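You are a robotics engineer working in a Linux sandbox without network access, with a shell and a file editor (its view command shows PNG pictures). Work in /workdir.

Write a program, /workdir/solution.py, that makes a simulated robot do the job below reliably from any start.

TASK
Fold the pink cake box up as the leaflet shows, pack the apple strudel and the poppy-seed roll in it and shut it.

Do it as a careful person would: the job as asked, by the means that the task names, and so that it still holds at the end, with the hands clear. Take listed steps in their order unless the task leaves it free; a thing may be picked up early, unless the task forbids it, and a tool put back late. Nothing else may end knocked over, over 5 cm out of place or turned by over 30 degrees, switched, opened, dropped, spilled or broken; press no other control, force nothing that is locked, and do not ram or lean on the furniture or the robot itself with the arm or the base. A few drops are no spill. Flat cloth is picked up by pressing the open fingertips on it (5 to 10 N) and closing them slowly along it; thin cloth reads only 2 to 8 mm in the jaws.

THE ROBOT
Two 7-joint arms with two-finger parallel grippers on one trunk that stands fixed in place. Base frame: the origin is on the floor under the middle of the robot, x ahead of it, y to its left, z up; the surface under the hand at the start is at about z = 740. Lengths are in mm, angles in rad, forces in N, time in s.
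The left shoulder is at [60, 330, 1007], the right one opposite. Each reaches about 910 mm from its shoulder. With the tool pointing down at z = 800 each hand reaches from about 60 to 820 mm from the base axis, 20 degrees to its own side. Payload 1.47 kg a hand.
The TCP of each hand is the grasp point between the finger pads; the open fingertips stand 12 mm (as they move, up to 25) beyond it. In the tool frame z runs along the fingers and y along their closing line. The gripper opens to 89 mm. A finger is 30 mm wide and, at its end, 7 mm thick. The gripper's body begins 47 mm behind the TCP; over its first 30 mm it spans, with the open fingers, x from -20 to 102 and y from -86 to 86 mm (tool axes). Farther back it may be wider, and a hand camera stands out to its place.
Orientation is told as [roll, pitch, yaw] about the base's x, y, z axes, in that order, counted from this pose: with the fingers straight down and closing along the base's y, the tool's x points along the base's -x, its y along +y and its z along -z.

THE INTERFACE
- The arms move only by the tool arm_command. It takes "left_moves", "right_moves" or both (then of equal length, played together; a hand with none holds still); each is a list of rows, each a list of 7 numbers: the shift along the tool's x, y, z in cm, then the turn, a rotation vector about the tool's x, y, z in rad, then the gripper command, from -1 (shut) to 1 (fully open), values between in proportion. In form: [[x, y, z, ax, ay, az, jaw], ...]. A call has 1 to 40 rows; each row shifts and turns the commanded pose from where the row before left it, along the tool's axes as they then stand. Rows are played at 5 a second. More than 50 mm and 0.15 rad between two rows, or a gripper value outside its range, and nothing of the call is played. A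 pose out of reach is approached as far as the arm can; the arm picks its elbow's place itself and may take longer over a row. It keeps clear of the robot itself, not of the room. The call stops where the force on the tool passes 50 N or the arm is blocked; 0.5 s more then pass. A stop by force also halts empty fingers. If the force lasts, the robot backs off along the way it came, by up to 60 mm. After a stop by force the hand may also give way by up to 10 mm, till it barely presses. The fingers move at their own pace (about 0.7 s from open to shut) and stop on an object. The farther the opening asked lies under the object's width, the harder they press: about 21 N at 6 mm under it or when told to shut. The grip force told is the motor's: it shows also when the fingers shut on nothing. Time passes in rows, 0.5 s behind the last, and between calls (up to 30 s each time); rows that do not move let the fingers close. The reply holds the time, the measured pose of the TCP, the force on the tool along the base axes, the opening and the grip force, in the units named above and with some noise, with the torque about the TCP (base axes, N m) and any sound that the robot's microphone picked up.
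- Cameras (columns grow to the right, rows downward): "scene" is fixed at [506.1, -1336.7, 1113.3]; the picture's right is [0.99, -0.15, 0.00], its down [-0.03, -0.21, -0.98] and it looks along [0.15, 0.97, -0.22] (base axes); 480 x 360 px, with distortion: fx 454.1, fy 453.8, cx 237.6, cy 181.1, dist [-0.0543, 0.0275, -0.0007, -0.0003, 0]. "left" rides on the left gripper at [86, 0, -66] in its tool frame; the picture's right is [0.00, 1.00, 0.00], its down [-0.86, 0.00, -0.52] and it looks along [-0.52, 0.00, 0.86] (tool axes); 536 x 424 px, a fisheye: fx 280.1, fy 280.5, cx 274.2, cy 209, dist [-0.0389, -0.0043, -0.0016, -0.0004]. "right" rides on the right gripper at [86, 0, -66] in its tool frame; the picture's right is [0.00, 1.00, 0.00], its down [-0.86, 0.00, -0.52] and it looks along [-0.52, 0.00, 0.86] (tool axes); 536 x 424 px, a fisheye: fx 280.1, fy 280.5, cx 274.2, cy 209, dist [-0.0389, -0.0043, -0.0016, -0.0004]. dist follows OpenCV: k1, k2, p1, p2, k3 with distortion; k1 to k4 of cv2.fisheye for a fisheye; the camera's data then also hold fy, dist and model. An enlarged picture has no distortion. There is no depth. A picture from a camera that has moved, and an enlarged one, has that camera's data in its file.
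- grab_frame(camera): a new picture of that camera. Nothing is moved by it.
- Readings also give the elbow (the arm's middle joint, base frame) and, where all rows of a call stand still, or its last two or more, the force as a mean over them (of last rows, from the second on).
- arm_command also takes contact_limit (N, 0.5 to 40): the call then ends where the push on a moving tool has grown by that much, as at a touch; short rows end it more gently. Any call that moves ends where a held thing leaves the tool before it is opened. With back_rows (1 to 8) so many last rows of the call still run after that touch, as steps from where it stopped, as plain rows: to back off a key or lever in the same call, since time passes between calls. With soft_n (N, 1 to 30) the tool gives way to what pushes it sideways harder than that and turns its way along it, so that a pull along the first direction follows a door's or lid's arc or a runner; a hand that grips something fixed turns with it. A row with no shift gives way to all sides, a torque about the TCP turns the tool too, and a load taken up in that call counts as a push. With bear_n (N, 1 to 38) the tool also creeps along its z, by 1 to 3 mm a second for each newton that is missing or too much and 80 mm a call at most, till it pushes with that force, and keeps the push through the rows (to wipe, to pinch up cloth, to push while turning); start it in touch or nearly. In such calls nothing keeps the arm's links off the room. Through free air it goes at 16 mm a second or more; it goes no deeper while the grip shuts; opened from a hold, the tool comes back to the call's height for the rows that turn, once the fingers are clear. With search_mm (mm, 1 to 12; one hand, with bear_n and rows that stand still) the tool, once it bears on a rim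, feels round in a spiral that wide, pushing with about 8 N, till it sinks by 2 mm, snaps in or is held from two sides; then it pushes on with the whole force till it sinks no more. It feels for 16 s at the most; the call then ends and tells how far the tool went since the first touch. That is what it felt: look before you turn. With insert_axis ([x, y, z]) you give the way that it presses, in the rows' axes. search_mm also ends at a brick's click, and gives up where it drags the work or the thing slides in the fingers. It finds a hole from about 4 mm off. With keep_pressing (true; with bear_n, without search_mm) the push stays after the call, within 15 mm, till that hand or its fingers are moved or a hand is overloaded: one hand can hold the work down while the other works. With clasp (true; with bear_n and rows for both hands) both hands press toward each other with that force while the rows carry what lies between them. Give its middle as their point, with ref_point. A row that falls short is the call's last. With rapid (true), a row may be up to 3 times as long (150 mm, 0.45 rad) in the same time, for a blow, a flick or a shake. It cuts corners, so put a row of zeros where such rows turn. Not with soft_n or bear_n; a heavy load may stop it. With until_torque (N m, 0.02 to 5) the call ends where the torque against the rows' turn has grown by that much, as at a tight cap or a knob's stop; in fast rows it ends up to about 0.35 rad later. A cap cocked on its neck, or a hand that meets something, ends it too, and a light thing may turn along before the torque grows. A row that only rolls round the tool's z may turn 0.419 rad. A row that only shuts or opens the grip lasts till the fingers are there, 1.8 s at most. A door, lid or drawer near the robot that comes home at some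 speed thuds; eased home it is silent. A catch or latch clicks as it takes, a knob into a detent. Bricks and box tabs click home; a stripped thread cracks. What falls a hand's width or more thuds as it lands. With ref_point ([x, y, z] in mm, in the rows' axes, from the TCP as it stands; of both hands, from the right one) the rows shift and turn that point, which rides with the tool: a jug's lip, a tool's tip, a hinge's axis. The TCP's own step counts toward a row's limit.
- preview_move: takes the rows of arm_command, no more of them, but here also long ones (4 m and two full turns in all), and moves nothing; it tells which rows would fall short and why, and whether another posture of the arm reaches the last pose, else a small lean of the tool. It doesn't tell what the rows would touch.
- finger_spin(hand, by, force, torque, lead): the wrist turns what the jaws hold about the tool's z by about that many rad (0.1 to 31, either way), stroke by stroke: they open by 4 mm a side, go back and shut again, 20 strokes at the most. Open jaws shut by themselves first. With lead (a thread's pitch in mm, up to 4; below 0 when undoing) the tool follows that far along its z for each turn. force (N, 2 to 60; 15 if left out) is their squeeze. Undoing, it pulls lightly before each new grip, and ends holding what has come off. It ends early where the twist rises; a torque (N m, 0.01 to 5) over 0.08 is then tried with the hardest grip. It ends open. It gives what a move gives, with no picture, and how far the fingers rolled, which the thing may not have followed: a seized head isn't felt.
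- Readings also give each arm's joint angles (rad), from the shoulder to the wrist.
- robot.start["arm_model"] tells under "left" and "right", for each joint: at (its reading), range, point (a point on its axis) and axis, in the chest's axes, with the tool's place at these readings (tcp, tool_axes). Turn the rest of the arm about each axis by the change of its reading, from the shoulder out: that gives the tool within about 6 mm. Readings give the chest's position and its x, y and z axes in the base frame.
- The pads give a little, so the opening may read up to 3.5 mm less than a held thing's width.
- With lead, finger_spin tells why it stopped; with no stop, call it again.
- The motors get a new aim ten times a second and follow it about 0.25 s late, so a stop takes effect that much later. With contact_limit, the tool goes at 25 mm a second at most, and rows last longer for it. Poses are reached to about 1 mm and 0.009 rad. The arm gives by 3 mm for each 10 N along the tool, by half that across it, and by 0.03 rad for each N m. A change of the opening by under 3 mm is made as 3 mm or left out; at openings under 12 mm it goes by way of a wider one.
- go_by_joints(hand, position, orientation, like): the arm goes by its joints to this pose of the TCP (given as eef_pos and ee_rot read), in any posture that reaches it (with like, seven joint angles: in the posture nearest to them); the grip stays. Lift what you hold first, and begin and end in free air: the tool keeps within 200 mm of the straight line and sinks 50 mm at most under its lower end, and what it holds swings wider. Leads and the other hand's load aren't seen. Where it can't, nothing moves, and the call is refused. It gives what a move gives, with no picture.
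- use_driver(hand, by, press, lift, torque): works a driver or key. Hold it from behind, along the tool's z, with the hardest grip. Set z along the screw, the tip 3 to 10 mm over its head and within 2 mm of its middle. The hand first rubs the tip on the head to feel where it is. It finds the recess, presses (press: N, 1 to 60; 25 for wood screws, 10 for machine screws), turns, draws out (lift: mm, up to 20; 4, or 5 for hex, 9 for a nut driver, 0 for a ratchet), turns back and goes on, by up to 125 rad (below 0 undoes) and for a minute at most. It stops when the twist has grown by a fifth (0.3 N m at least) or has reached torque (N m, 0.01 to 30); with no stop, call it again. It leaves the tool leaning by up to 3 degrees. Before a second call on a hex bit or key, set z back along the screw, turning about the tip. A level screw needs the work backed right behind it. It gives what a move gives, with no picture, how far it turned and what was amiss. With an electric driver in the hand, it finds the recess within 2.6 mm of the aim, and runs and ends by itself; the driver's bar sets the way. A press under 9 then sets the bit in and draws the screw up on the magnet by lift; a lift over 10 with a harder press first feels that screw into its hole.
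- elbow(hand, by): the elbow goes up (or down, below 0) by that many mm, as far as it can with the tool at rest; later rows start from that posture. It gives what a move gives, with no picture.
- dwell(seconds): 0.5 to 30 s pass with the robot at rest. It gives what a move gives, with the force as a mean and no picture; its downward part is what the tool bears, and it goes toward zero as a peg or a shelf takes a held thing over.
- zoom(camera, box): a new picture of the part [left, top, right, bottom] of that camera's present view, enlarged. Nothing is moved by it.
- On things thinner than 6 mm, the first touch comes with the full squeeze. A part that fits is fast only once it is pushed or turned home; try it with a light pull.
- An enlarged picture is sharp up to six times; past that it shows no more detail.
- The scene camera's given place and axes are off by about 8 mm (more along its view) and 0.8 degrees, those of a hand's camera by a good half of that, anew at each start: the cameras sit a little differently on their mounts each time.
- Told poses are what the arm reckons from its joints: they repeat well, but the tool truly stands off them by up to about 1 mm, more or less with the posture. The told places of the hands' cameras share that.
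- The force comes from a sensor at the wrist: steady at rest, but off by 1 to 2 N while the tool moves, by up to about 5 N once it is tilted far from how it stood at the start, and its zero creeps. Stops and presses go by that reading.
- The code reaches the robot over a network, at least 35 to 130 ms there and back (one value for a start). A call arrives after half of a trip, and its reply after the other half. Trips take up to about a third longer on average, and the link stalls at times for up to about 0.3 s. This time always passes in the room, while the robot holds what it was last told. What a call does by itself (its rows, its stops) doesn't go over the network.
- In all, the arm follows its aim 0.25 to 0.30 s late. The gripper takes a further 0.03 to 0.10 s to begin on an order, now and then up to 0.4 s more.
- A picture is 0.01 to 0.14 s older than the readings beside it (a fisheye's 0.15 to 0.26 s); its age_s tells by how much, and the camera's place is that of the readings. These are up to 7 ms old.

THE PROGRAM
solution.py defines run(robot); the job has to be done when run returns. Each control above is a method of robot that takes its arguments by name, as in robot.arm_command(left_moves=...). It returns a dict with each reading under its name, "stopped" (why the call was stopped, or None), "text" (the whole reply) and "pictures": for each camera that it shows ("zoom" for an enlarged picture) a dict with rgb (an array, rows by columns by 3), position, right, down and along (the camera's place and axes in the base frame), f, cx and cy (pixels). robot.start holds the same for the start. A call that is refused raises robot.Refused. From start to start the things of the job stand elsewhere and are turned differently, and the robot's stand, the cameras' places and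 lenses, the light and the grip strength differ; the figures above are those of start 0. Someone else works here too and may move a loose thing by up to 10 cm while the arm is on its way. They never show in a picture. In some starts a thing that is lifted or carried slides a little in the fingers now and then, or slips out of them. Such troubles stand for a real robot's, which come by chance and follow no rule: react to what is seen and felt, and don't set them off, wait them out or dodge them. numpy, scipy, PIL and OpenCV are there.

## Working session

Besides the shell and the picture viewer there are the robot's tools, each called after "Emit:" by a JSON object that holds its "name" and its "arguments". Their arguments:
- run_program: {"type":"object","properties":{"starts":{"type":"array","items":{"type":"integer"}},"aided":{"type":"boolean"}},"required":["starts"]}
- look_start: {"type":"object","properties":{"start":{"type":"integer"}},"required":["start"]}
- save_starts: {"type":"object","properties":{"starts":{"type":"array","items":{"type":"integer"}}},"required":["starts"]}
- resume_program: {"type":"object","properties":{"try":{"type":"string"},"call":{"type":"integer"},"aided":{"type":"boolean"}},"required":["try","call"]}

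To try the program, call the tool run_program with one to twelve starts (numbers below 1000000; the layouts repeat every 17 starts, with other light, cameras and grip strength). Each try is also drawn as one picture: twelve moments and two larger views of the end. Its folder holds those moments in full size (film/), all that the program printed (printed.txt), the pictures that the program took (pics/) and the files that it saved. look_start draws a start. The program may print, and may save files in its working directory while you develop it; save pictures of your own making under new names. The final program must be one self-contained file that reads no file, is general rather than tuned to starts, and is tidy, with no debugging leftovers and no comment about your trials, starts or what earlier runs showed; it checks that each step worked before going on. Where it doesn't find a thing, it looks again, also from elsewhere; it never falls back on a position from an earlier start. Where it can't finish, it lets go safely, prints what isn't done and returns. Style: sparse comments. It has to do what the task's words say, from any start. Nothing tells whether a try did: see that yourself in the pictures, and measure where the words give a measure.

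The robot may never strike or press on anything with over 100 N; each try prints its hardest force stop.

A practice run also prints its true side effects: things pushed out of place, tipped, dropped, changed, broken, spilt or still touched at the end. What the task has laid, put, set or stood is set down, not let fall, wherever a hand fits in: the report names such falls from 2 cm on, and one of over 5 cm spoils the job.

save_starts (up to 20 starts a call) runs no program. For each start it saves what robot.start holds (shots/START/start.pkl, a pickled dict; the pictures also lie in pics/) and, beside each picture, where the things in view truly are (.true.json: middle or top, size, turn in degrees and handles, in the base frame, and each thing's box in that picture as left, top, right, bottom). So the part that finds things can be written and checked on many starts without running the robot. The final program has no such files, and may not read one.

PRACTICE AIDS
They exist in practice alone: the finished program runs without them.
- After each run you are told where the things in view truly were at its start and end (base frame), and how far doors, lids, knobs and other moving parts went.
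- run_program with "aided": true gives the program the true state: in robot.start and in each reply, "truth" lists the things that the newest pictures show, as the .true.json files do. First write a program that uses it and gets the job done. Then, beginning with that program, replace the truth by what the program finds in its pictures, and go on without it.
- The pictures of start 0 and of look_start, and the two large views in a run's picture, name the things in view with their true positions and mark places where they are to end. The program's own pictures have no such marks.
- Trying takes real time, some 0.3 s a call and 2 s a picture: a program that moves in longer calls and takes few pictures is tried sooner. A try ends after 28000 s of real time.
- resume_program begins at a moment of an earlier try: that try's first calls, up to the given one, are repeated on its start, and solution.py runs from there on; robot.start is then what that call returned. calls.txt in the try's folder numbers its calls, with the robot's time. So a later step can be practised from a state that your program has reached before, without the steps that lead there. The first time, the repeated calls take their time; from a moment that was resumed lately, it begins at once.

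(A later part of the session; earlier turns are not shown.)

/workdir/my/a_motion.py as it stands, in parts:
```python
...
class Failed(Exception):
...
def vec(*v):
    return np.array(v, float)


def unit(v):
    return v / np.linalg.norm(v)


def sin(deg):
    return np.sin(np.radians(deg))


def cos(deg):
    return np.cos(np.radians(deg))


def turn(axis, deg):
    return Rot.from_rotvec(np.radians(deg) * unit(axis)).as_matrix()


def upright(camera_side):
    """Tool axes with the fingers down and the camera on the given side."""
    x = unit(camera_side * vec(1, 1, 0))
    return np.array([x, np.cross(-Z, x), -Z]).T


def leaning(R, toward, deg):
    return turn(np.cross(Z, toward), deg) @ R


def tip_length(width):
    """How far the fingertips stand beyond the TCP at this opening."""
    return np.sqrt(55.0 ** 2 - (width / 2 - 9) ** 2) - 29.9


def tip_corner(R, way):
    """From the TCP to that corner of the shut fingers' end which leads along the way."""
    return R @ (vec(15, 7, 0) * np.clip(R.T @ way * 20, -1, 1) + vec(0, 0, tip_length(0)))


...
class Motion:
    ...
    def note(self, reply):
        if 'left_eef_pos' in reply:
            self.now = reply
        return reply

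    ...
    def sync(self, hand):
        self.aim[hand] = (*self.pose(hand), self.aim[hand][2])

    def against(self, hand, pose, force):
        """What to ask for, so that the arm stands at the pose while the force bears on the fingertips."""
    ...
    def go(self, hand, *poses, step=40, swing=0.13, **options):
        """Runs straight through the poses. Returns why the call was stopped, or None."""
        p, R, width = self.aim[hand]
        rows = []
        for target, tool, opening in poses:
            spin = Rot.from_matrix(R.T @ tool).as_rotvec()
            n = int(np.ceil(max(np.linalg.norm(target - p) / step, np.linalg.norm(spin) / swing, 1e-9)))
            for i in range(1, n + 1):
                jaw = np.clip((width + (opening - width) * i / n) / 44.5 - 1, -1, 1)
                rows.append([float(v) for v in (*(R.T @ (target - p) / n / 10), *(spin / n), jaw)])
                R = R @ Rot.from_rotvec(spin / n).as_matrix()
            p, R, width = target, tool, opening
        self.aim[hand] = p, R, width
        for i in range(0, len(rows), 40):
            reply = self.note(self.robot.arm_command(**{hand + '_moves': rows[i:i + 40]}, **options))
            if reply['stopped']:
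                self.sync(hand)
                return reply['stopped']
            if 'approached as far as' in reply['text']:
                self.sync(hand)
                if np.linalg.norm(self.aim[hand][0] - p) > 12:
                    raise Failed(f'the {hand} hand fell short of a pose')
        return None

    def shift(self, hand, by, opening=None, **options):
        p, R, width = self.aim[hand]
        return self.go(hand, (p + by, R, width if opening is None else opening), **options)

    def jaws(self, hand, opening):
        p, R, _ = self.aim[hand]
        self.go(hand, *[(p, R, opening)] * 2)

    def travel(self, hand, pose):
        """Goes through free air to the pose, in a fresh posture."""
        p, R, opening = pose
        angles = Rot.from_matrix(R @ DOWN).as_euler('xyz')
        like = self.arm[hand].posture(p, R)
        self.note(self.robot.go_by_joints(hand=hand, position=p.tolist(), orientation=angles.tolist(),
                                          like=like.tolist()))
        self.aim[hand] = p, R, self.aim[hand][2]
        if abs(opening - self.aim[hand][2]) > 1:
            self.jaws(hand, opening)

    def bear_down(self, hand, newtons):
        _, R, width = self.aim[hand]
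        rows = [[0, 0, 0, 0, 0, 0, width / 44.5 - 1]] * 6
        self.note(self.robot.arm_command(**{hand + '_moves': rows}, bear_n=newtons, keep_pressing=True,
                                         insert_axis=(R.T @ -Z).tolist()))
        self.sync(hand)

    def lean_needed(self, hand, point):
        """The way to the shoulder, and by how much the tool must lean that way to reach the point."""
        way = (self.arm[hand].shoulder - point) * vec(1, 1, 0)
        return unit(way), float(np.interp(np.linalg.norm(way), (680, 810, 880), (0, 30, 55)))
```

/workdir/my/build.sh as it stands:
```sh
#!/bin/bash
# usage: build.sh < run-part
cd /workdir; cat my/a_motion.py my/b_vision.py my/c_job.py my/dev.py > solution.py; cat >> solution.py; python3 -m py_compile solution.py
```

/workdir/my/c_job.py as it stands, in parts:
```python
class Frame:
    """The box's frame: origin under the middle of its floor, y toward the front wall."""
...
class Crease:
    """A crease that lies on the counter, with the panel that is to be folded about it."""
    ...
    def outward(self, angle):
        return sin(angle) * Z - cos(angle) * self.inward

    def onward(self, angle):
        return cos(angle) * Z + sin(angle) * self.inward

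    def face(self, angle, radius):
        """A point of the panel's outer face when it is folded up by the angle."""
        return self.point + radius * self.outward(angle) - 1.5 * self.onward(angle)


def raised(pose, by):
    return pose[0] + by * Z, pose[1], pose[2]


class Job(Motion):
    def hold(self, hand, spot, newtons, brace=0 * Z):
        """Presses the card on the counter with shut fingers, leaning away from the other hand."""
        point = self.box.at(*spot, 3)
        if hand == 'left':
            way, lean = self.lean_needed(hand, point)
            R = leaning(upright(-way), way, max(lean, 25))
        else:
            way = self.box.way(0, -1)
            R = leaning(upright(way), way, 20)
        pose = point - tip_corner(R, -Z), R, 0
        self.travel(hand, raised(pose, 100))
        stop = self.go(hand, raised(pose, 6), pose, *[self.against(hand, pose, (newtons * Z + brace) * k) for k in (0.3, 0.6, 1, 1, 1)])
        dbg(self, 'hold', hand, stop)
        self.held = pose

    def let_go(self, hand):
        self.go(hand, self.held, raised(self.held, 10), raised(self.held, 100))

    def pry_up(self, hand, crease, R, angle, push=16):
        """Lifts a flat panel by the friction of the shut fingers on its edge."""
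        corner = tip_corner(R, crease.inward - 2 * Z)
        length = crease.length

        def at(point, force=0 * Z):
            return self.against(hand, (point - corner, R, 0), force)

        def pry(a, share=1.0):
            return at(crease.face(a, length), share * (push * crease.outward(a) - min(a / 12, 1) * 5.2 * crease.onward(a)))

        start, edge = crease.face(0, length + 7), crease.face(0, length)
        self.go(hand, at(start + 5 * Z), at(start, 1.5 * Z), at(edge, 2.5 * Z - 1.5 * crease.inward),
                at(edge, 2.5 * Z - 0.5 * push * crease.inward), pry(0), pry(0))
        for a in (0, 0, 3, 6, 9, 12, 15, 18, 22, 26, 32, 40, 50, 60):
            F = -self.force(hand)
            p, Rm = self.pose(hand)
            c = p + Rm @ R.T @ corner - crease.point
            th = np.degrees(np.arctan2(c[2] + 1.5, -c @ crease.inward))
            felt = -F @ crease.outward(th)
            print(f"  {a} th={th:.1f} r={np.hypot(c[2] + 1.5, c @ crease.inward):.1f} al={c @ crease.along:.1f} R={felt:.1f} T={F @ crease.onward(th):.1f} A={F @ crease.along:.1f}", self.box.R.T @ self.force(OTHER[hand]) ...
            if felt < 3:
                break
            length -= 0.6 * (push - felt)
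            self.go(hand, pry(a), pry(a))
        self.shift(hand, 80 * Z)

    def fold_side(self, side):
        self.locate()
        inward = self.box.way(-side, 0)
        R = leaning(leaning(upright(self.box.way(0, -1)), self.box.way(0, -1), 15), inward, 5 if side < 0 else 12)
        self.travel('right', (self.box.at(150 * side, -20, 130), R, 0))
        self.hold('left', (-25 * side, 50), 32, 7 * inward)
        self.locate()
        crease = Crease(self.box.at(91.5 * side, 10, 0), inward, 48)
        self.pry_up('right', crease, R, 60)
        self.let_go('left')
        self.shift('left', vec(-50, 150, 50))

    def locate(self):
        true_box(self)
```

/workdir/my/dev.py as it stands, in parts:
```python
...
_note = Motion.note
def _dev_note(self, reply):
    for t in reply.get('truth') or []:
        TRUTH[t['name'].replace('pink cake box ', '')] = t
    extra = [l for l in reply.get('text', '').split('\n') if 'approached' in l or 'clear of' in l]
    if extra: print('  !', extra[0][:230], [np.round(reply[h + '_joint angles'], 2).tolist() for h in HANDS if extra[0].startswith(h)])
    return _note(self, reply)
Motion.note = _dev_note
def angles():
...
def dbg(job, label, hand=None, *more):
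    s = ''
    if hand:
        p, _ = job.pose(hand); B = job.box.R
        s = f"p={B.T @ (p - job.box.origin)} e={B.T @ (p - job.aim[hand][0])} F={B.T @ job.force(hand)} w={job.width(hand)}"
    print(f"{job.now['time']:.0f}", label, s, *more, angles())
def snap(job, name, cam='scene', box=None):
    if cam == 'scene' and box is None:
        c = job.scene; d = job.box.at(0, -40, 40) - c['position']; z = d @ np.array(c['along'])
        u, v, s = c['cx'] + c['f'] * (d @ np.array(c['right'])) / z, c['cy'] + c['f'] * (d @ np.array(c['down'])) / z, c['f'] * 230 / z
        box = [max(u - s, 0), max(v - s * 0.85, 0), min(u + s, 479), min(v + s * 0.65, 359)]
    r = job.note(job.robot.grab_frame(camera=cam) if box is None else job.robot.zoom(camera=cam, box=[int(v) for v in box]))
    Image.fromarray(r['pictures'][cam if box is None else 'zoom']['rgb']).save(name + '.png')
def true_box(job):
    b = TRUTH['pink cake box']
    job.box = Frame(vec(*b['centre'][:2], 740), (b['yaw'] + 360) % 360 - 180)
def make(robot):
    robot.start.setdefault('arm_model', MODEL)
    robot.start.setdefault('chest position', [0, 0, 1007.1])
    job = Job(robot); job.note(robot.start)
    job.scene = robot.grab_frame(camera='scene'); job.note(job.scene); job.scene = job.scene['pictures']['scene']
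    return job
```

```bash
cd /workdir; python3 - <<'EOF'
s=open('my/a_motion.py').read()
s=s.replace('''        self.aim[hand] = p, R, self.aim[hand][2]
        if abs(opening''','''        self.sync(hand)
        if self.now['stopped']:
            raise Failed(f'the {hand} hand met something on its way')
        self.aim[hand] = p, R, self.aim[hand][2]
        if abs(opening''')
a=s.index("    def bear_down"); b=s.index("    def lean_needed")
s=s[:a]+s[b:]
open('my/a_motion.py','w').write(s)
s=open('my/c_job.py').read()
a=s.index("class Job")
s=s[:a]+'''class Job(Motion):
    def bear(self, hand, force):
        """Corrects the aim of a hand that is in touch until it feels the force."""
        for _ in range(3):
            missing = force - self.force(hand)
            if np.linalg.norm(missing) < 3:
                return True
            self.go(hand, *[self.against(hand, self.aim[hand], missing)] * 2)
        return np.linalg.norm(force - self.force(hand)) < 6

    def hold(self, hand, spot, newtons, brace=0 * Z):
        """Presses the card on the counter with shut fingers, leaning away from the other hand."""
        point = self.box.at(*spot, 3)
        if hand == 'left':
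            way, lean = self.lean_needed(hand, point)
            R = leaning(upright(-way), way, max(lean, 25))
        else:
            way = self.box.way(0, -1)
            R = leaning(upright(way), way, 20)
        self.held = pose = point - tip_corner(R, -Z), R, 0
        self.travel(hand, raised(pose, 100))
        force = newtons * Z + brace
        self.go(hand, raised(pose, 6), pose, *[self.against(hand, pose, force * k) for k in (0.3, 0.6, 1, 1)])
        ok = self.bear(hand, force)
        dbg(self, 'hold', hand, ok)

    def let_go(self, hand):
        self.go(hand, self.held, raised(self.held, 10), raised(self.held, 100))

    def drag(self, goal):
        """Slides the blank with two fingertips on its back wall. It turns only while it moves on."""
        spot, opening = vec(0, -120, 3), 80
        start, end = self.box.at(*spot), goal.at(*spot)
        spin = goal.yaw - self.box.yaw
        need = K * abs(spin)
        detour = next(d for d in range(0, 300, 5)
                      if np.linalg.norm((start + end) / 2 - d * Y - start) + np.linalg.norm((start + end) / 2 - d * Y - end) >= need)
        corners = np.array([start, (start + end) / 2 - detour * Y, end])
        lengths = np.r_[0, np.cumsum(np.linalg.norm(np.diff(corners, axis=0), axis=1))]
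        tool = lambda share: turn(Z, spin * share) @ upright(self.box.way(0, -1))
        first = start + tip_length(opening) * Z, tool(0), opening
        self.travel('right', raised(first, 90))
        path = [raised(first, 6), first, self.against('right', first, 9 * Z)]
        for i in (0, 1):
            way = unit(corners[i + 1] - corners[i])
            for s in np.linspace(lengths[i], lengths[i + 1], int((lengths[i + 1] - lengths[i]) / 12) + 2):
                pose = corners[i] + (s - lengths[i]) * way + tip_length(opening) * Z, tool(s / lengths[2]), opening
                path.append(self.against('right', pose, 9 * Z - 3.6 * way))
        self.go('right', *path, path[-1])
        dbg(self, 'dragged', 'right')
        self.go('right', pose, raised(pose, 90))

    def fold_over(self, hand, crease, R, angle, slide=0 * Z, push=16):
        """Pries a flat panel up by friction on its edge, then takes it from behind and folds it over."""
        corner, length = tip_corner(R, crease.inward - 2 * Z), crease.length

        def at(point, force=0 * Z):
            return self.against(hand, (point - corner, R, 0), force)

        def pry(a, share=1.0):
            force = share * (push * crease.outward(a) - min(a / 12, 1) * 5.4 * crease.onward(a))
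            return at(crease.face(a, length - share * give) + moved, force)

        start, edge = crease.face(0, length + 7), crease.face(0, length)
        give, moved = 3.0, 0 * Z
        self.go(hand, at(start + 110 * Z), at(start + 5 * Z), at(start, 1.5 * Z), at(edge, 2.5 * Z - 1.5 * crease.inward),
                at(edge, 2.5 * Z - 0.5 * push * crease.inward), pry(0), pry(0))
        for _ in range(4):
            missing = push + self.force(hand) @ crease.inward
            dbg(self, 'pushed', hand)
            if abs(missing) < 2:
                break
            moved = moved + 0.7 * missing * crease.inward
            self.go(hand, pry(0), pry(0))
        self.go(hand, *[pry(a) for a in (4, 8, 12, 17, 23, 30, 38, 46, 54, 62)])
        p, tool = self.pose(hand)
        reached = p + tool @ R.T @ corner - crease.point
        moved = (reached @ crease.inward + np.sqrt((length - 2) ** 2 - reached[2] ** 2)) * crease.inward
        dbg(self, 'pried', hand, moved)
        behind = crease.face(25, length + 10) + moved
        path = [pry(52, 0.7), pry(40, 0.4), pry(28, 0), at(behind), at(behind + slide - 12 * Z)]
        for a in np.linspace(25, angle, 12):
            point = crease.face(a, length) + 9 * R[:, 2] if a < 95 else crease.face(a, length - 9)
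            way = crease.inward if a < 95 else crease.onward(a)
            path.append(at(point + moved + slide, -np.interp(a, (25, 60, 138, 152), (0, 5, 5, 12)) * way))
        self.go(hand, *path, path[-1])
        dbg(self, 'over', hand)
        clear = at(crease.face(60, length + 12) + moved + slide)
        self.go(hand, *path[-2:10:-2], clear, raised(clear, 60))
        dbg(self, 'folded')

    def fold_side(self, side):
        self.locate()
        inward = self.box.way(-side, 0)
        R = leaning(leaning(upright(self.box.way(0, -1)), self.box.way(0, -1), 15), inward, 5 if side < 0 else 12)
        self.travel('right', (self.box.at(150 * side, -40, 140), R, 0))
        self.hold('left', (-25 * side, 50), 32, 7 * inward)
        self.locate()
        self.fold_over('right', Crease(self.box.at(91.5 * side, 10, 0), inward, 48), R, 150, self.box.way(0, -60))
        self.let_go('left')
        self.shift('left', vec(-50, 150, 50))

    def locate(self):
        true_box(self)
K = 3.0
'''
open('my/c_job.py','w').write(s)
EOF
my/build.sh <<'EOF'
def run(robot):
    job=make(robot); job.locate()
    goal=Frame(vec(530,-240,740),0)
    for i in range(2):
        job.drag(goal); job.locate(); dbg(job,'drag')
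        if abs(job.box.yaw)<4: break
    job.fold_side(-1)
    job.fold_side(1); snap(job,'b')
EOF
```

```text
(no output)
```

Emit:
{"name": "run_program", "arguments": {"starts": [8], "aided": true}}

```text
start 8: the program ran to its end; ended at 70 s after 37 calls; force stops 1, the hardest at 50 N; side effects: none; picture: runs/027_start8/film.png
truly, at the start (base frame, mm): pink cake box middle [637.0, -379.0, 741.0], turned 139.0 degrees; apple strudel middle [598.0, 17.0, 769.0], turned 93.0 degrees; pink cake box inside top [636.0, -380.0, 743.0], turned 139.0 degrees; poppy-seed roll middle [594.0, 101.0, 769.0], turned 93.0 degrees; cooling board middle [596.0, 59.0, 747.0], turned 93.0 degrees; pink cake box right back ear middle [471.0, -394.0, 741.0], turned to 0.0 degrees (shut 90.0, open 0.0); pink cake box right side middle [550.0, -303.0, 741.0], turned to 0.0 degrees (shut 90.0, open 0.0); pink cake box right lid wing middle [401.0, -491.0, 741.0], turned to 0.0 degrees (shut 90.0, open 0.0); pink cake box back wall middle [558.0, -470.0, 741.0], turned to -0.0 degrees (shut 90.0, open 0.0); pink cake box right front ear middle [630.0, -210.0, 741.0], turned to -0.0 degrees (shut 90.0, open 0.0); pink cake box lid middle [483.0, -558.0, 741.0], turned to 0.0 degrees (shut 90.0, open 0.0); pink cake box front wall middle [716.0, -287.0, 741.0], turned to -0.0 degrees (shut 90.0, open 0.0)
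truly, at the end (base frame, mm): pink cake box middle [591.0, -262.0, 741.0], turned 161.0 degrees; apple strudel middle [598.0, 17.0, 769.0], turned 93.0 degrees; pink cake box inside top [590.0, -263.0, 743.0], turned 161.0 degrees; poppy-seed roll middle [594.0, 101.0, 769.0], turned 93.0 degrees; pink cake box left side middle [684.0, -294.0, 764.0], turned to 72.0 degrees (shut 90.0, open 0.0); pink cake box left back ear middle [647.0, -408.0, 764.0], turned to -3.9 degrees (shut 90.0, open 0.0); pink cake box right front ear middle [522.0, -108.0, 742.0], turned to 0.0 degrees (shut 90.0, open 0.0); pink cake box back wall middle [551.0, -376.0, 741.0], turned to 0.0 degrees (shut 90.0, open 0.0); pink cake box left front ear middle [726.0, -179.0, 764.0], turned to -4.0 degrees (shut 90.0, open 0.0); pink cake box inner wall middle [648.0, -96.0, 742.0], turned to 0.0 degrees (shut 90.0, open 0.0); pink cake box wall top middle [640.0, -122.0, 742.0], turned to 0.0 degrees (shut 90.0, open 0.0); cooling board middle [596.0, 59.0, 747.0], turned 93.0 degrees; pink cake box front wall middle [631.0, -148.0, 742.0], turned to 0.1 degrees (shut 90.0, open 0.0); pink cake box left lid wing middle [612.0, -523.0, 742.0], turned to 0.4 degrees (shut 90.0, open 0.0); pink cake box right side middle [482.0, -224.0, 742.0], turned to 0.7 degrees (shut 90.0, open 0.0); cake box leaflet middle [957.0, -345.0, 873.0], turned -102.0 degrees
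truly, parts that move: pink cake box right back ear turns from 90 (shut) to 0 (open) degrees: 0 at the start, 0 to 0.5 on the way, 0.5 at the end; pink cake box right side turns from 90 (shut) to 0 (open) degrees: 0 at the start, 0 to 0.7 on the way, 0.7 at the end; pink cake box right lid wing turns from 90 (shut) to 0 (open) degrees: 0 at the start, 0 to 0.6 on the way, 0.6 at the end; pink cake box back wall turns from 90 (shut) to 0 (open) degrees: -0 at the start, -0 to 0.1 on the way, 0 at the end; pink cake box right front ear turns from 90 (shut) to 0 (open) degrees: -0 at the start, -0 to -0 on the way, 0 at the end; pink cake box lid turns from 90 (shut) to 0 (open) degrees: 0 at the start, -0.1 to 0 on the way, -0.1 at the end; pink cake box front wall turns from 90 (shut) to 0 (open) degrees: -0 at the start, -0 to 0.1 on the way, 0.1 at the end; pink cake box left back ear turns from 90 (shut) to 0 (open) degrees: 0 at the start, -14.7 to 0.4 on the way, -3.9 at the end
8 dragged p=[-94.7 -55.1  15. ] e=[ 2.7 -0.3  3.3] F=[ 2.1 -2.4  7.2] w=82.1  |[617.0, -292.0, 741.0] -29 0
9 drag   |[617.0, -292.0, 741.0] -29 0
14 dragged p=[ -43.5 -101.8   15.7] e=[ 3.5 -1.4  3.9] F=[ 2.3 -2.6  7.8] w=82.1  |[585.0, -260.0, 741.0] -19 0
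15 drag   |[585.0, -259.0, 742.0] -19 0
30 hold p=[28.  47.8 30.9] e=[0. 0. 0.] F=[-1.   0.7  3.2] w=0.0 False  |[584.0, -259.0, 741.0] -19 0
32 pushed p=[-131.8   17.    32.2] e=[ 0.4 -0.4 -0.1] F=[-0.1 -0.   0.3] w=0.0  |[591.0, -262.0, 741.0] -19 0
33 pushed p=[-118.1   15.7   32.3] e=[ 0.6 -0.9 -0.2] F=[-0.   0.1  0.2] w=0.0  |[591.0, -262.0, 741.0] -19 0
34 pushed p=[-107.3   15.6   32.1] e=[ 0.2 -0.8 -0.4] F=[-0.1 -0.1  0.3] w=0.0  |[591.0, -262.0, 741.0] -19 0
35 pushed p=[-96.1  16.1  32.2] e=[ 0.2 -0.1 -0.4] F=[-0.1 -0.   0.3] w=0.0  |[591.0, -262.0, 741.0] -19 0
39 pried p=[-77.2  15.7  58.3] e=[0. 0. 0.] F=[-0.5 -0.5  0.1] w=0.0 [ 52.1 -18.    0. ]  |[591.0, -262.0, 741.0] -19 0
44 over p=[ -7.  -43.2  44.8] e=[-0.2 -0.1 -1.1] F=[-0.2 -0.1  0.3] w=0.0  |[591.0, -262.0, 741.0] -19 0
45 folded   |[591.0, -262.0, 741.0] -19 0
55 hold p=[-20.   48.1  30.6] e=[ 6.4 -7.3 31.9] F=[-8.5  1.1 33. ] w=0.0 True  |[592.0, -263.0, 741.0] -19 0
57 pushed p=[138.4  18.3  29.3] e=[ 8.6 -3.5  5.4] F=[14.3 -1.1  0. ] w=0.0 Lside=2 |[592.0, -263.0, 741.0] -19 0
60 pried p=[114.5  18.2  67.5] e=[10.4 -2.1 13.2] F=[12.3 -1.2 10.3] w=0.0 [-4.   1.4  0. ] Lside=59 |[592.0, -263.0, 741.0] -19 0
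64 over p=[ 57.3 -40.5  53.3] e=[ 7.9  0.7 12.8] F=[ 7.3  0.5 10.9] w=0.0 Lbear=-15 Lside=143 Lfear=-15 |[592.0, -263.0, 741.0] -19 0
67 folded  Lbear=-4 Lside=72 Lfear=-4 |[592.0, -263.0, 741.0] -19 0
```

```bash
cd /workdir; cut -c1-260 runs/027_start8/calls.txt | sed -n 1,24p
```

```text
1 0.1 s grab_frame
2 2.1 s go_by_joints
3 3.3 s arm_command
4 7.9 s arm_command
5 9.0 s arm_command
6 10.2 s go_by_joints
7 14.2 s arm_command
8 15.4 s arm_command
9 16.8 s go_by_joints
10 18.4 s arm_command
11 21.9 s go_by_joints
12 23.5 s arm_command
13 25.2 s arm_command
14 26.7 s arm_command
15 28.2 s arm_command
16 29.6 s arm_command
17 32.4 s arm_command
18 33.4 s arm_command
19 34.4 s arm_command
20 35.3 s arm_command
21 36.3 s arm_command
22 39.1 s arm_command
23 43.5 s arm_command
24 45.3 s arm_command
```

```bash
cd /workdir; python3 - <<'EOF'
s=open('my/dev.py').read()
s=s.replace("    return _note(self, reply)\n","    if reply.get('stopped'): print('  STOP', str(reply['stopped'])[:200])\n    return _note(self, reply)\n")
open('my/dev.py','w').write(s)
s=open('my/c_job.py').read()
s=s.replace("""            missing = force - self.force(hand)
""","""            missing = force - self.force(hand)
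            dbg(self, 'bear', hand, self.now[hand + '_joint angles'])
""")
open('my/c_job.py','w').write(s)
EOF
my/build.sh <<'EOF'
def run(robot):
    job=make(robot); job.locate()
    job.hold('left', (25, 50), 32, 7 * job.box.way(1,0))
    job.let_go('left'); job.shift('left', vec(-50, 150, 50))
EOF
```

```text
(no output)
```

Emit:
{"name": "resume_program", "arguments": {"try": "027_start8", "call": 10, "aided": true}}

```text
start 8: the program ran to its end; ended at 34 s after 9 calls; force stops 0; side effects: none; picture: runs/028_start8/film.png
truly, at the start (base frame, mm): pink cake box middle [637.0, -379.0, 741.0], turned 139.0 degrees; apple strudel middle [598.0, 17.0, 769.0], turned 93.0 degrees; pink cake box inside top [636.0, -380.0, 743.0], turned 139.0 degrees; poppy-seed roll middle [594.0, 101.0, 769.0], turned 93.0 degrees; cooling board middle [596.0, 59.0, 747.0], turned 93.0 degrees; pink cake box right back ear middle [471.0, -394.0, 741.0], turned to 0.0 degrees (shut 90.0, open 0.0); pink cake box right side middle [550.0, -303.0, 741.0], turned to 0.0 degrees (shut 90.0, open 0.0); pink cake box right lid wing middle [401.0, -491.0, 741.0], turned to 0.0 degrees (shut 90.0, open 0.0); pink cake box back wall middle [558.0, -470.0, 741.0], turned to -0.0 degrees (shut 90.0, open 0.0); pink cake box right front ear middle [630.0, -210.0, 741.0], turned to -0.0 degrees (shut 90.0, open 0.0); pink cake box lid middle [483.0, -558.0, 741.0], turned to 0.0 degrees (shut 90.0, open 0.0); pink cake box front wall middle [716.0, -287.0, 741.0], turned to -0.0 degrees (shut 90.0, open 0.0)
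truly, at the end (base frame, mm): pink cake box middle [586.0, -260.0, 741.0], turned 161.0 degrees; apple strudel middle [598.0, 17.0, 769.0], turned 93.0 degrees; pink cake box inside top [585.0, -262.0, 743.0], turned 161.0 degrees; poppy-seed roll middle [594.0, 101.0, 769.0], turned 93.0 degrees; pink cake box right side middle [477.0, -222.0, 742.0], turned to 0.4 degrees (shut 90.0, open 0.0); pink cake box right back ear middle [437.0, -335.0, 742.0], turned to 0.5 degrees (shut 90.0, open 0.0); pink cake box inner wall middle [644.0, -95.0, 742.0], turned to 0.0 degrees (shut 90.0, open 0.0); pink cake box right front ear middle [517.0, -106.0, 742.0], turned to 0.0 degrees (shut 90.0, open 0.0); pink cake box wall top middle [635.0, -120.0, 742.0], turned to 0.0 degrees (shut 90.0, open 0.0); pink cake box front wall middle [626.0, -146.0, 742.0], turned to 0.1 degrees (shut 90.0, open 0.0); cooling board middle [596.0, 59.0, 747.0], turned 93.0 degrees; pink cake box back wall middle [546.0, -374.0, 742.0], turned to 0.0 degrees (shut 90.0, open 0.0); pink cake box right lid wing middle [407.0, -451.0, 742.0], turned to 0.6 degrees (shut 90.0, open 0.0); pink cake box left front ear middle [735.0, -183.0, 742.0], turned to 0.0 degrees (shut 90.0, open 0.0); pink cake box lid middle [508.0, -483.0, 742.0], turned to -0.0 degrees (shut 90.0, open 0.0); pink cake box left side middle [695.0, -298.0, 742.0], turned to 0.4 degrees (shut 90.0, open 0.0)
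truly, parts that move: pink cake box right back ear turns from 90 (shut) to 0 (open) degrees: 0 at the start, 0 to 0.5 on the way, 0.5 at the end; pink cake box right side turns from 90 (shut) to 0 (open) degrees: 0 at the start, 0 to 0.4 on the way, 0.4 at the end; pink cake box right lid wing turns from 90 (shut) to 0 (open) degrees: 0 at the start, 0 to 0.6 on the way, 0.6 at the end; pink cake box back wall turns from 90 (shut) to 0 (open) degrees: -0 at the start, -0 to -0 on the way, 0 at the end; pink cake box right front ear turns from 90 (shut) to 0 (open) degrees: -0 at the start, -0 to -0 on the way, 0 at the end; pink cake box lid turns from 90 (shut) to 0 (open) degrees: 0 at the start, 0 to 0 on the way, -0 at the end; pink cake box front wall turns from 90 (shut) to 0 (open) degrees: -0 at the start, -0 to 0.1 on the way, 0.1 at the end; pink cake box left back ear turns from 90 (shut) to 0 (open) degrees: 0 at the start, 0 to 0.4 on the way, 0.4 at the end
  STOP stopped in row 8 (left hand): the arm was blocked; the commanded pose is now the measured one
26 bear p=[29.6 48.  31.2] e=[0. 0. 0.] F=[-2.4  1.1  5.3] w=0.0 [0.777, 1.173, -0.01, 0.925, 0.01, 0.635, -0.003]  |[586.0, -260.0, 741.0] -19 0
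  STOP stopped in row 2 (left hand): the arm was blocked; the commanded pose is now the measured one
28 bear p=[29.1 48.4 31. ] e=[0. 0. 0.] F=[-0.3  0.3  1.2] w=0.0 [0.773, 1.18, -0.005, 0.906, 0.01, 0.66, -0.002]  |[585.0, -260.0, 741.0] -19 0
  STOP stopped in row 2 (left hand): the arm was blocked; the commanded pose is now the measured one
29 bear p=[29.3 48.2 31. ] e=[0. 0. 0.] F=[-1.3  0.6  3.2] w=0.0 [0.773, 1.199, -0.003, 0.862, 0.007, 0.698, 0.002]  |[585.0, -260.0, 741.0] -19 0
  STOP stopped in row 2 (left hand): the arm was blocked; the commanded pose is now the measured one
31 hold p=[29.8 48.  31. ] e=[0. 0. 0.] F=[-0.6  0.6  2.6] w=0.0 False  |[585.0, -260.0, 741.0] -19 0
```

```bash
cd /workdir; my/build.sh <<'EOF'
def run(robot):
    job=make(robot); job.locate()
    for spot in ((25,50),(-60,120)):
        job.hold('left', spot, 16)
        for i in range(14):
            s=job.go('left', *[job.against('left', job.aim['left'], 2.0*Z)]*2)
            dbg(job,'up','left',s)
            if s or job.force('left')[2]>39: break
        job.let_go('left')
    job.hold('left', (25,50), 18, 7*X)
    p,R,_=job.aim['left']; d=unit(job.against('left',job.aim['left'],Z)[0]-p)
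    r=job.note(robot.arm_command(left_moves=[[0,0,0,0,0,0,-1]]*8,bear_n=32,keep_pressing=True,insert_axis=(R.T@d).tolist()))
    dbg(job,'bear','left',d*10); print(r['text'][-400:])
    job.shift('right',10*Z); dbg(job,'other','left')
    job.go('left',job.aim['left'],job.aim['left']); dbg(job,'zero rows','left')
    job.let_go('left'); dbg(job,'free','left')
EOF
```

```text
(no output)
```

Emit:
{"name": "resume_program", "arguments": {"try": "027_start8", "call": 10, "aided": true}}

```text
start 8: the program ran to its end; ended at 64 s after 35 calls; force stops 0; side effects: none; picture: runs/029_start8/film.png
truly, at the start (base frame, mm): pink cake box middle [637.0, -379.0, 741.0], turned 139.0 degrees; apple strudel middle [598.0, 17.0, 769.0], turned 93.0 degrees; pink cake box inside top [636.0, -380.0, 743.0], turned 139.0 degrees; poppy-seed roll middle [594.0, 101.0, 769.0], turned 93.0 degrees; cooling board middle [596.0, 59.0, 747.0], turned 93.0 degrees; pink cake box right back ear middle [471.0, -394.0, 741.0], turned to 0.0 degrees (shut 90.0, open 0.0); pink cake box right side middle [550.0, -303.0, 741.0], turned to 0.0 degrees (shut 90.0, open 0.0); pink cake box right lid wing middle [401.0, -491.0, 741.0], turned to 0.0 degrees (shut 90.0, open 0.0); pink cake box back wall middle [558.0, -470.0, 741.0], turned to -0.0 degrees (shut 90.0, open 0.0); pink cake box right front ear middle [630.0, -210.0, 741.0], turned to -0.0 degrees (shut 90.0, open 0.0); pink cake box lid middle [483.0, -558.0, 741.0], turned to 0.0 degrees (shut 90.0, open 0.0); pink cake box front wall middle [716.0, -287.0, 741.0], turned to -0.0 degrees (shut 90.0, open 0.0)
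truly, at the end (base frame, mm): pink cake box middle [585.0, -259.0, 741.0], turned 161.0 degrees; apple strudel middle [598.0, 17.0, 769.0], turned 93.0 degrees; pink cake box inside top [584.0, -261.0, 743.0], turned 161.0 degrees; poppy-seed roll middle [594.0, 101.0, 769.0], turned 93.0 degrees; pink cake box right side middle [475.0, -221.0, 742.0], turned to 0.4 degrees (shut 90.0, open 0.0); pink cake box front wall middle [624.0, -145.0, 742.0], turned to 0.1 degrees (shut 90.0, open 0.0); pink cake box right back ear middle [436.0, -335.0, 742.0], turned to 0.5 degrees (shut 90.0, open 0.0); pink cake box left side middle [694.0, -297.0, 742.0], turned to 0.4 degrees (shut 90.0, open 0.0); pink cake box wall top middle [633.0, -119.0, 742.0], turned to 0.8 degrees (shut 90.0, open 0.0); pink cake box left front ear middle [734.0, -181.0, 742.0], turned to 0.0 degrees (shut 90.0, open 0.0); pink cake box inner wall middle [642.0, -94.0, 742.0], turned to 0.0 degrees (shut 90.0, open 0.0); pink cake box right front ear middle [516.0, -106.0, 742.0], turned to 0.1 degrees (shut 90.0, open 0.0); pink cake box back wall middle [545.0, -373.0, 742.0], turned to 0.1 degrees (shut 90.0, open 0.0); pink cake box left back ear middle [655.0, -411.0, 742.0], turned to 0.4 degrees (shut 90.0, open 0.0); pink cake box right lid wing middle [407.0, -451.0, 742.0], turned to 0.6 degrees (shut 90.0, open 0.0); pink cake box lid middle [508.0, -483.0, 742.0], turned to -0.1 degrees (shut 90.0, open 0.0)
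truly, parts that move: pink cake box right back ear turns from 90 (shut) to 0 (open) degrees: 0 at the start, 0 to 0.5 on the way, 0.5 at the end; pink cake box right side turns from 90 (shut) to 0 (open) degrees: 0 at the start, 0 to 0.4 on the way, 0.4 at the end; pink cake box right lid wing turns from 90 (shut) to 0 (open) degrees: 0 at the start, 0 to 0.6 on the way, 0.6 at the end; pink cake box back wall turns from 90 (shut) to 0 (open) degrees: -0 at the start, -0.1 to 0.2 on the way, 0.1 at the end; pink cake box right front ear turns from 90 (shut) to 0 (open) degrees: -0 at the start, -0 to 0.1 on the way, 0.1 at the end; pink cake box lid turns from 90 (shut) to 0 (open) degrees: 0 at the start, -0.3 to 0 on the way, -0.1 at the end; pink cake box front wall turns from 90 (shut) to 0 (open) degrees: -0 at the start, -0.1 to 0.1 on the way, 0.1 at the end; pink cake box wall top turns from 90 (shut) to 0 (open) degrees: 0 at the start, 0 to 0.8 on the way, 0.8 at the end
|[586.0, -260.0, 742.0] -19 0
43 up p=[-56.4 118.6  30.5] e=[ 6.1 -2.4 20.8] F=[-3.2  1.2 23.4] w=0.0 None  |[586.0, -260.0, 742.0] -19 0
44 up p=[-56.3 118.5  30.5] e=[ 6.8 -2.8 22.7] F=[-4.8  1.9 26.2] w=0.0 None  |[586.0, -260.0, 742.0] -19 0
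45 up p=[-56.1 118.5  30.4] e=[ 7.5 -3.1 24.5] F=[-4.2  1.8 28.2] w=0.0 None  |[586.0, -260.0, 742.0] -19 0
46 up p=[-56.2 118.4  30.4] e=[ 8.  -3.4 26.5] F=[-3.2  1.5 28.5] w=0.0 None  |[586.0, -260.0, 742.0] -19 0
47 up p=[-56.2 118.4  30.4] e=[ 8.6 -3.6 28.4] F=[-4.9  2.5 31.2] w=0.0 None  |[586.0, -260.0, 742.0] -19 0
48 up p=[-56.2 118.4  30.4] e=[ 9.2 -4.  30.3] F=[-4.2  2.5 33.2] w=0.0 None  |[586.0, -260.0, 742.0] -19 0
48 up p=[-56.1 118.4  30.4] e=[ 9.9 -4.2 32.3] F=[-3.4  2.1 34.4] w=0.0 None  |[586.0, -260.0, 742.0] -19 0
50 up p=[-56.1 118.4  30.3] e=[10.5 -4.4 34.1] F=[-5.5  2.2 37.5] w=0.0 None  |[586.0, -260.0, 742.0] -19 0
50 up p=[-56.  118.3  30.3] e=[11.2 -4.7 36. ] F=[-4.9  2.2 39.5] w=0.0 None  |[586.0, -260.0, 742.0] -19 0
56 bear p=[28.7 48.  30.6] e=[ 7.8  0.8 20.9] F=[ 2.1  3.2 18.6] w=0.0 [0.757, 1.155, 0.028, 0.965, -0.03, 0.597, 0.016]  |[585.0, -259.0, 741.0] -19 0
57 bear p=[28.7 47.9 30.6] e=[ 9.5  1.  21.7] F=[ 3.5  3.5 18.6] w=0.0 [0.759, 1.154, 0.024, 0.97, -0.031, 0.59, 0.019]  |[585.0, -259.0, 741.0] -19 0
58 bear p=[28.5 47.9 30.7] e=[10.4  0.5 22.2] F=[ 6.2  2.7 17.6] w=0.0 [0.759, 1.15, 0.024, 0.979, -0.031, 0.583, 0.019]  |[585.0, -259.0, 741.0] -19 0
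58 hold p=[28.5 47.9 30.7] e=[10.4  0.5 22.2] F=[ 6.2  2.7 17.6] w=0.0 True  |[585.0, -259.0, 741.0] -19 0
  STOP stopped in row 8 (left hand): the arm was blocked; the commanded pose is now the measured one
60 bear p=[27.7 48.2 31.3] e=[ 9.7  0.9 22.8] F=[-3.   1.4  5.6] w=0.0 [-1.9  1.9 -9.6]  |[585.0, -259.0, 741.0] -19 0
finger_force: 22.3
right_joint angles: [0.106, -0.188, -0.012, 2.534, 0.382, 0.805, 1.744]
right_elbow: [57.0, -330.9, 1304.9]
left joints allow a turn about the tool's z of: [3.316, -3.316]
chest position: [-0.0, 0.0, 1006.9]
chest axes: [[1.0, 0.0, 0.0], [0.0, 1.0, 0.0], [0.0, 0.0, 1.0]]
stops so far: 2
stopped in row 8 (left hand): the arm was blocked; the commanded pose is now the measured one
61 other p=[28.5 47.9 31. ] e=[10.4  0.5 22.5] F=[-0.6 -0.2  2. ] w=0.0  |[585.0, -259.0, 741.0] -19 0
62 zero rows p=[28.5 47.9 31. ] e=[10.4  0.5 22.5] F=[-0.5 -0.2  2.5] w=0.0  |[585.0, -259.0, 741.0] -19 0
64 free p=[ 32.4  51.  153. ] e=[ 4.5  2.5 21.6] F=[-0.1 -0.  -0.2] w=0.0  |[585.0, -259.0, 741.0] -19 0
```

```bash
cd /workdir; head -22 runs/029_start8/printed.txt | cut -c1-150; grep -n "allow a turn" -B25 -A6 runs/029_start8/printed.txt | tail -40 | cut -c1-150 | head -5
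```

```text
26 bear p=[28.8 48.2 31. ] e=[ 4.  -1.9 17.8] F=[-4.5  2.4 16.9] w=0.0 [0.775, 1.154, -0.005, 0.97, 0.003, 0.59, -0.003]  |[585.0, -260.0, 741.0] -19 
27 bear p=[28.8 48.4 31. ] e=[ 5.6 -2.6 18.5] F=[ 0.8 -0.4 14.9] w=0.0 [0.77, 1.154, 0.002, 0.972, 0.007, 0.59, -0.009]  |[585.0, -260.0, 741.0] -19 0
27 hold p=[28.8 48.4 31. ] e=[ 5.6 -2.6 18.5] F=[ 0.8 -0.4 14.9] w=0.0 True  |[585.0, -260.0, 741.0] -19 0
28 up p=[28.7 48.4 31. ] e=[ 6.  -2.9 20.7] F=[ 1.6 -0.6 16.2] w=0.0 None  |[585.0, -260.0, 741.0] -19 0
29 up p=[28.9 48.4 30.9] e=[ 6.8 -3.2 22.9] F=[-0.3  0.3 19.7] w=0.0 None  |[585.0, -260.0, 741.0] -19 0
30 up p=[28.8 48.3 30.9] e=[ 7.3 -3.5 25.2] F=[-0.1  0.5 21.4] w=0.0 None  |[585.0, -260.0, 741.0] -19 0
31 up p=[28.8 48.1 30.9] e=[ 7.8 -4.  27.4] F=[ 0.8  0.2 23. ] w=0.0 None  |[585.0, -260.0, 741.0] -19 0
32 up p=[28.8 48.2 30.9] e=[ 8.4 -4.1 29.7] F=[-0.8  0.1 25. ] w=0.0 None  |[585.0, -260.0, 741.0] -19 0
33 up p=[29.  48.2 30.8] e=[ 9.1 -4.4 31.8] F=[-0.2  0.3 27.5] w=0.0 None  |[585.0, -260.0, 741.0] -19 0
  STOP stopped in row 2 (left hand): the arm was blocked; the commanded pose is now the measured one
34 up p=[28.7 48.3 31.4] e=[0. 0. 0.] F=[-0.4  0.4  1.6] w=0.0 stopped in row 2 (left hand): the arm was blocked; the commanded pose is now the measur
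40 bear p=[-56.3 118.4  30.6] e=[ 4.4 -1.9 15.1] F=[-2.2  1.1 16.8] w=0.0 [0.737, 0.763, -0.003, 1.702, -0.007, 0.251, 0.009]  |[586.0, -260.0, 742.0]
40 hold p=[-56.3 118.4  30.6] e=[ 4.4 -1.9 15.1] F=[-2.2  1.1 16.8] w=0.0 True  |[586.0, -260.0, 742.0] -19 0
41 up p=[-56.3 118.4  30.6] e=[ 4.9 -2.1 17. ] F=[-4.   2.1 19.8] w=0.0 None  |[586.0, -260.0, 742.0] -19 0
42 up p=[-56.4 118.5  30.5] e=[ 5.4 -2.3 18.9] F=[-3.8  2.1 21.8] w=0.0 None  |[586.0, -260.0, 742.0] -19 0
43 up p=[-56.4 118.6  30.5] e=[ 6.1 -2.4 20.8] F=[-3.2  1.2 23.4] w=0.0 None  |[586.0, -260.0, 742.0] -19 0
44 up p=[-56.3 118.5  30.5] e=[ 6.8 -2.8 22.7] F=[-4.8  1.9 26.2] w=0.0 None  |[586.0, -260.0, 742.0] -19 0
45 up p=[-56.1 118.5  30.4] e=[ 7.5 -3.1 24.5] F=[-4.2  1.8 28.2] w=0.0 None  |[586.0, -260.0, 742.0] -19 0
46 up p=[-56.2 118.4  30.4] e=[ 8.  -3.4 26.5] F=[-3.2  1.5 28.5] w=0.0 None  |[586.0, -260.0, 742.0] -19 0
47 up p=[-56.2 118.4  30.4] e=[ 8.6 -3.6 28.4] F=[-4.9  2.5 31.2] w=0.0 None  |[586.0, -260.0, 742.0] -19 0
48 up p=[-56.2 118.4  30.4] e=[ 9.2 -4.  30.3] F=[-4.2  2.5 33.2] w=0.0 None  |[586.0, -260.0, 742.0] -19 0
48 up p=[-56.1 118.4  30.4] e=[ 9.9 -4.2 32.3] F=[-3.4  2.1 34.4] w=0.0 None  |[586.0, -260.0, 742.0] -19 0
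9-33 up p=[29.  48.2 30.8] e=[ 9.1 -4.4 31.8] F=[-0.2  0.3 27.5] w=0.0 None  |[585.0, -260.0, 741.0] -19 0
10-  STOP stopped in row 2 (left hand): the arm was blocked; the commanded pose is now the measured one
11-34 up p=[28.7 48.3 31.4] e=[0. 0. 0.] F=[-0.4  0.4  1.6] w=0.0 stopped in row 2 (left hand): the arm was blocked; the commanded pose is now the mea
12-40 bear p=[-56.3 118.4  30.6] e=[ 4.4 -1.9 15.1] F=[-2.2  1.1 16.8] w=0.0 [0.737, 0.763, -0.003, 1.702, -0.007, 0.251, 0.009]  |[586.0, -260.0, 742
13-40 hold p=[-56.3 118.4  30.6] e=[ 4.4 -1.9 15.1] F=[-2.2  1.1 16.8] w=0.0 True  |[586.0, -260.0, 742.0] -19 0
```

```bash
cd /workdir; python3 - <<'EOF'
s=open('my/a_motion.py').read()
a=s.index("    def lean_needed")
s=s[:a]+'''    def lean_needed(self, hand, point, upright_reach=680):
        """The way to the shoulder, and by how much the tool must lean that way to reach the point."""
        way = (self.arm[hand].shoulder - point) * vec(1, 1, 0)
        return unit(way), float(np.degrees(np.arcsin(np.clip((np.linalg.norm(way) - upright_reach) / 271, 0, 0.82))))
'''
open('my/a_motion.py','w').write(s)
s=open('my/c_job.py').read()
s=s.replace("""            dbg(self, 'bear', hand, self.now[hand + '_joint angles'])
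""","")
s=s.replace("way, lean = self.lean_needed(hand, point)\n","way, lean = self.lean_needed(hand, point, 650)\n")
s=s.replace("first, 9 * Z)","first, 18 * Z)").replace("9 * Z - 3.6 * way","18 * Z - 7 * way")
a=s.index("    def fold_over")
s=s[:a]+'''    def tip_at(self, hand, R, corner, point, force=0 * Z):
        return self.against(hand, (point - corner, R, 0), force)

    def pry_up(self, hand, crease, R, push):
        """Lifts a flat panel by the friction of the shut fingers on its edge, and lets it spring back."""
        corner, length = tip_corner(R, crease.inward - 2 * Z), crease.length
        at = partial(self.tip_at, hand, R, corner)

        def pry(a, share=1.0):
            force = share * (push * crease.outward(a) - min(a / 12, 1) * 255 / length * crease.onward(a))
            return at(crease.face(a, length - share * push / 5) + moved, force)

        start, edge, moved = crease.face(0, length + 7), crease.face(0, length), 0 * Z
        self.go(hand, at(start + 110 * Z), at(start + 5 * Z), at(start, 1.5 * Z), at(edge, 2.5 * Z - 1.5 * crease.inward),
                at(edge, 2.5 * Z - 0.5 * push * crease.inward), pry(0), pry(0))
        for _ in range(4):
            missing = push + self.force(hand) @ crease.inward
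            dbg(self, 'pushed', hand)
            if abs(missing) < 0.13 * push:
                break
            moved = moved + 0.7 * missing * crease.inward
            self.go(hand, pry(0), pry(0))
        self.go(hand, *[pry(a) for a in (4, 8, 12, 17, 23, 30, 38, 46, 54, 62)])
        p, tool = self.pose(hand)
        reached = p + tool @ R.T @ corner - crease.point
        slid = reached @ crease.inward + np.sqrt((length - push / 8) ** 2 - reached[2] ** 2)
        dbg(self, 'pried', hand, round(slid, 1))
        self.go(hand, pry(52, 0.7), pry(40, 0.4), pry(28, 0), at(crease.face(25, length + 10) + slid * crease.inward))
        return slid * crease.inward

    def fold_over(self, hand, crease, R, angle, slide=0 * Z):
        """Takes a panel from behind and folds it far over, so that it springs back to about upright."""
        at, length = partial(self.tip_at, hand, R, tip_corner(R, crease.inward - 2 * Z)), crease.length
        moved = slide + self.pry_up(hand, crease, R, 15)
        path = [at(crease.face(25, length + 10) + moved - 12 * Z)]
        for a in np.linspace(25, angle, 12):
            point = crease.face(a, length) + 9 * R[:, 2] if a < 95 else crease.face(a, length - 9)
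            way = crease.inward if a < 95 else crease.onward(a)
            path.append(at(point + moved, -np.interp(a, (25, 60, 138, 152), (0, 5, 5, 12)) * way))
        self.go(hand, *path, path[-1])
        dbg(self, 'over', hand)
        clear = at(crease.face(60, length + 12) + moved)
        self.go(hand, *path[-2:6:-2], clear, raised(clear, 60))
        dbg(self, 'folded')

    def fold_side(self, side):
        self.locate()
        inward = self.box.way(-side, 0)
        R = leaning(leaning(upright(self.box.way(0, -1)), self.box.way(0, -1), 15), inward, 5 if side < 0 else 12)
        self.travel('right', (self.box.at(150 * side, -40, 140), R, 0))
        self.hold('left', (-30 * side, 45), 25, 7 * inward)
        self.locate()
        self.fold_over('right', Crease(self.box.at(91.5 * side, 15, 0), inward, 48), R, 156, self.box.way(0, -65))

    def fold_ear(self, hand, side, end, angle=160):
        """Sweeps the shut fingers round the ear's upright crease."""
        hinge = vec(96 * side, 93.3 * end, 22)
        way, lean = self.lean_needed(hand, self.box.at(135 * side, 130 * end, 0))
        R = leaning(upright(self.box.way(1, 0) if hand == 'left' else self.box.way(0, -1)), way, lean)
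        path = []
        for a in np.linspace(-40, angle, 13):
            along, normal = self.box.way(-side * sin(a), end * cos(a)), self.box.way(-side * cos(a), -end * sin(a))
            half = 1.5 + 14 * (abs(sin(a)) + abs(cos(a))) if a < 90 else 1.5 + tip_corner(R, normal) @ normal - tip_length(0) * R[:, 2] @ normal
            path.append((self.box.at(*hinge) + 36 * along - half * normal - tip_length(0) * R[:, 2], R, 0))
        if np.allclose(R, self.aim[hand][1], atol=0.5):
            self.go(hand, raised(self.aim[hand], 0), raised(path[0], 80))
        else:
            self.travel(hand, raised(path[0], 80))
        self.go(hand, *path, path[-1], step=30)
        dbg(self, 'ear', hand)
        self.go(hand, *path[-2:5:-2], raised(path[6], 80), step=30)
        dbg(self, 'ear done')

    def fold_front(self):
        inward = self.box.way(0, -1)
        R = leaning(upright(self.box.way(1, 0)), inward, 5)
        crease = Crease(self.box.at(0, 96.5, 0), inward, 100)
        self.travel('left', (self.box.at(0, 205, 140), R, 0))
        moved = self.pry_up('left', crease, R, 9)
        at = partial(self.tip_at, 'left', R, tip_corner(R, inward - 2 * Z))
        path = [at(crease.face(25, 110) + moved - 14 * Z)]
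        path += [at(crease.face(a, 99) + moved + 10 * R[:, 2], -min(a - 25, 30) / 10 * inward) for a in np.linspace(25, 85, 6)]
        self.go('left', *path)
        dbg(self, 'front up', 'left'); snap(self, 'f1')
        top = self.box.at(0, 93, 51) + moved
        R = upright(self.box.way(1, 0))

        def straddle(a, radius, outer=None):
            """The inner finger's end on the inner wall, which has gone over by a; the outer pad at outer."""
            point = top + radius * (cos(a) * Z + sin(a) * inward)
            pad = point - np.interp(a, (85, 95), (7, 0)) * inward
            opening = 0 if outer is None else (pad - self.box.at(0, outer, 0) - moved) @ inward
            pose = pad - opening / 2 * inward + tip_length(opening) * Z, R, opening
            return self.against('left', pose, -6 * (cos(a) * inward - sin(a) * Z))

        self.go('left', *[straddle(a, 36) for a in (15, 30, 45, 60, 72)])
        dbg(self, 'top over', 'left'); snap(self, 'f2')
        self.go('left', *[straddle(72, 36, y) for y in (75, 86, 97, 108, 108)])
        dbg(self, 'open', 'left')
        for group in (((85, 108), (98, 106), (110, 101)), ((122, 98), (135, 98), (148, 98)), ((160, 98), (168, 98))):
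            self.go('left', *[straddle(a, 36, y) for a, y in group for _ in (0,)], step=5)
            dbg(self, 'down', 'left')
        snap(self, 'f3')
        pinch = self.box.at(0, 93, 15) + moved + tip_length(10) * Z
        self.go('left', *[(pinch, R, 3)] * 4)
        dbg(self, 'pinched', 'left', self.now['text'][-200:])
        self.jaws('left', 30)
        self.shift('left', 90 * Z)
        dbg(self, 'front done'); snap(self, 'f4')

    def locate(self):
        true_box(self)
K = 7.0
'''
open('my/c_job.py','w').write(s)
s=open('my/a_motion.py').read()
s="from functools import partial\n\n"+s
open('my/a_motion.py','w').write(s)
EOF
my/build.sh <<'EOF'
def run(robot):
    job=make(robot); job.locate()
    goal=Frame(vec(530,-260,740),0)
    for i in range(3):
        job.drag(goal); job.locate(); dbg(job,'drag')
        if abs(job.box.yaw)<5 and np.linalg.norm(job.box.origin-goal.origin)<15: break
    job.fold_side(-1); job.let_go('left'); job.shift('left', vec(-50, 150, 50))
    job.fold_side(1); snap(job,'b')
    job.locate()
    for side in (1,-1): job.fold_ear('right',side,-1)
    job.let_go('left'); job.shift('left', vec(-50, 200, 50)); job.locate()
    job.hold('right',(0,-60),25); job.locate()
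    for side in (1,-1): job.fold_ear('left',side,1)
    snap(job,'c')
EOF
```

```text
(no output)
```

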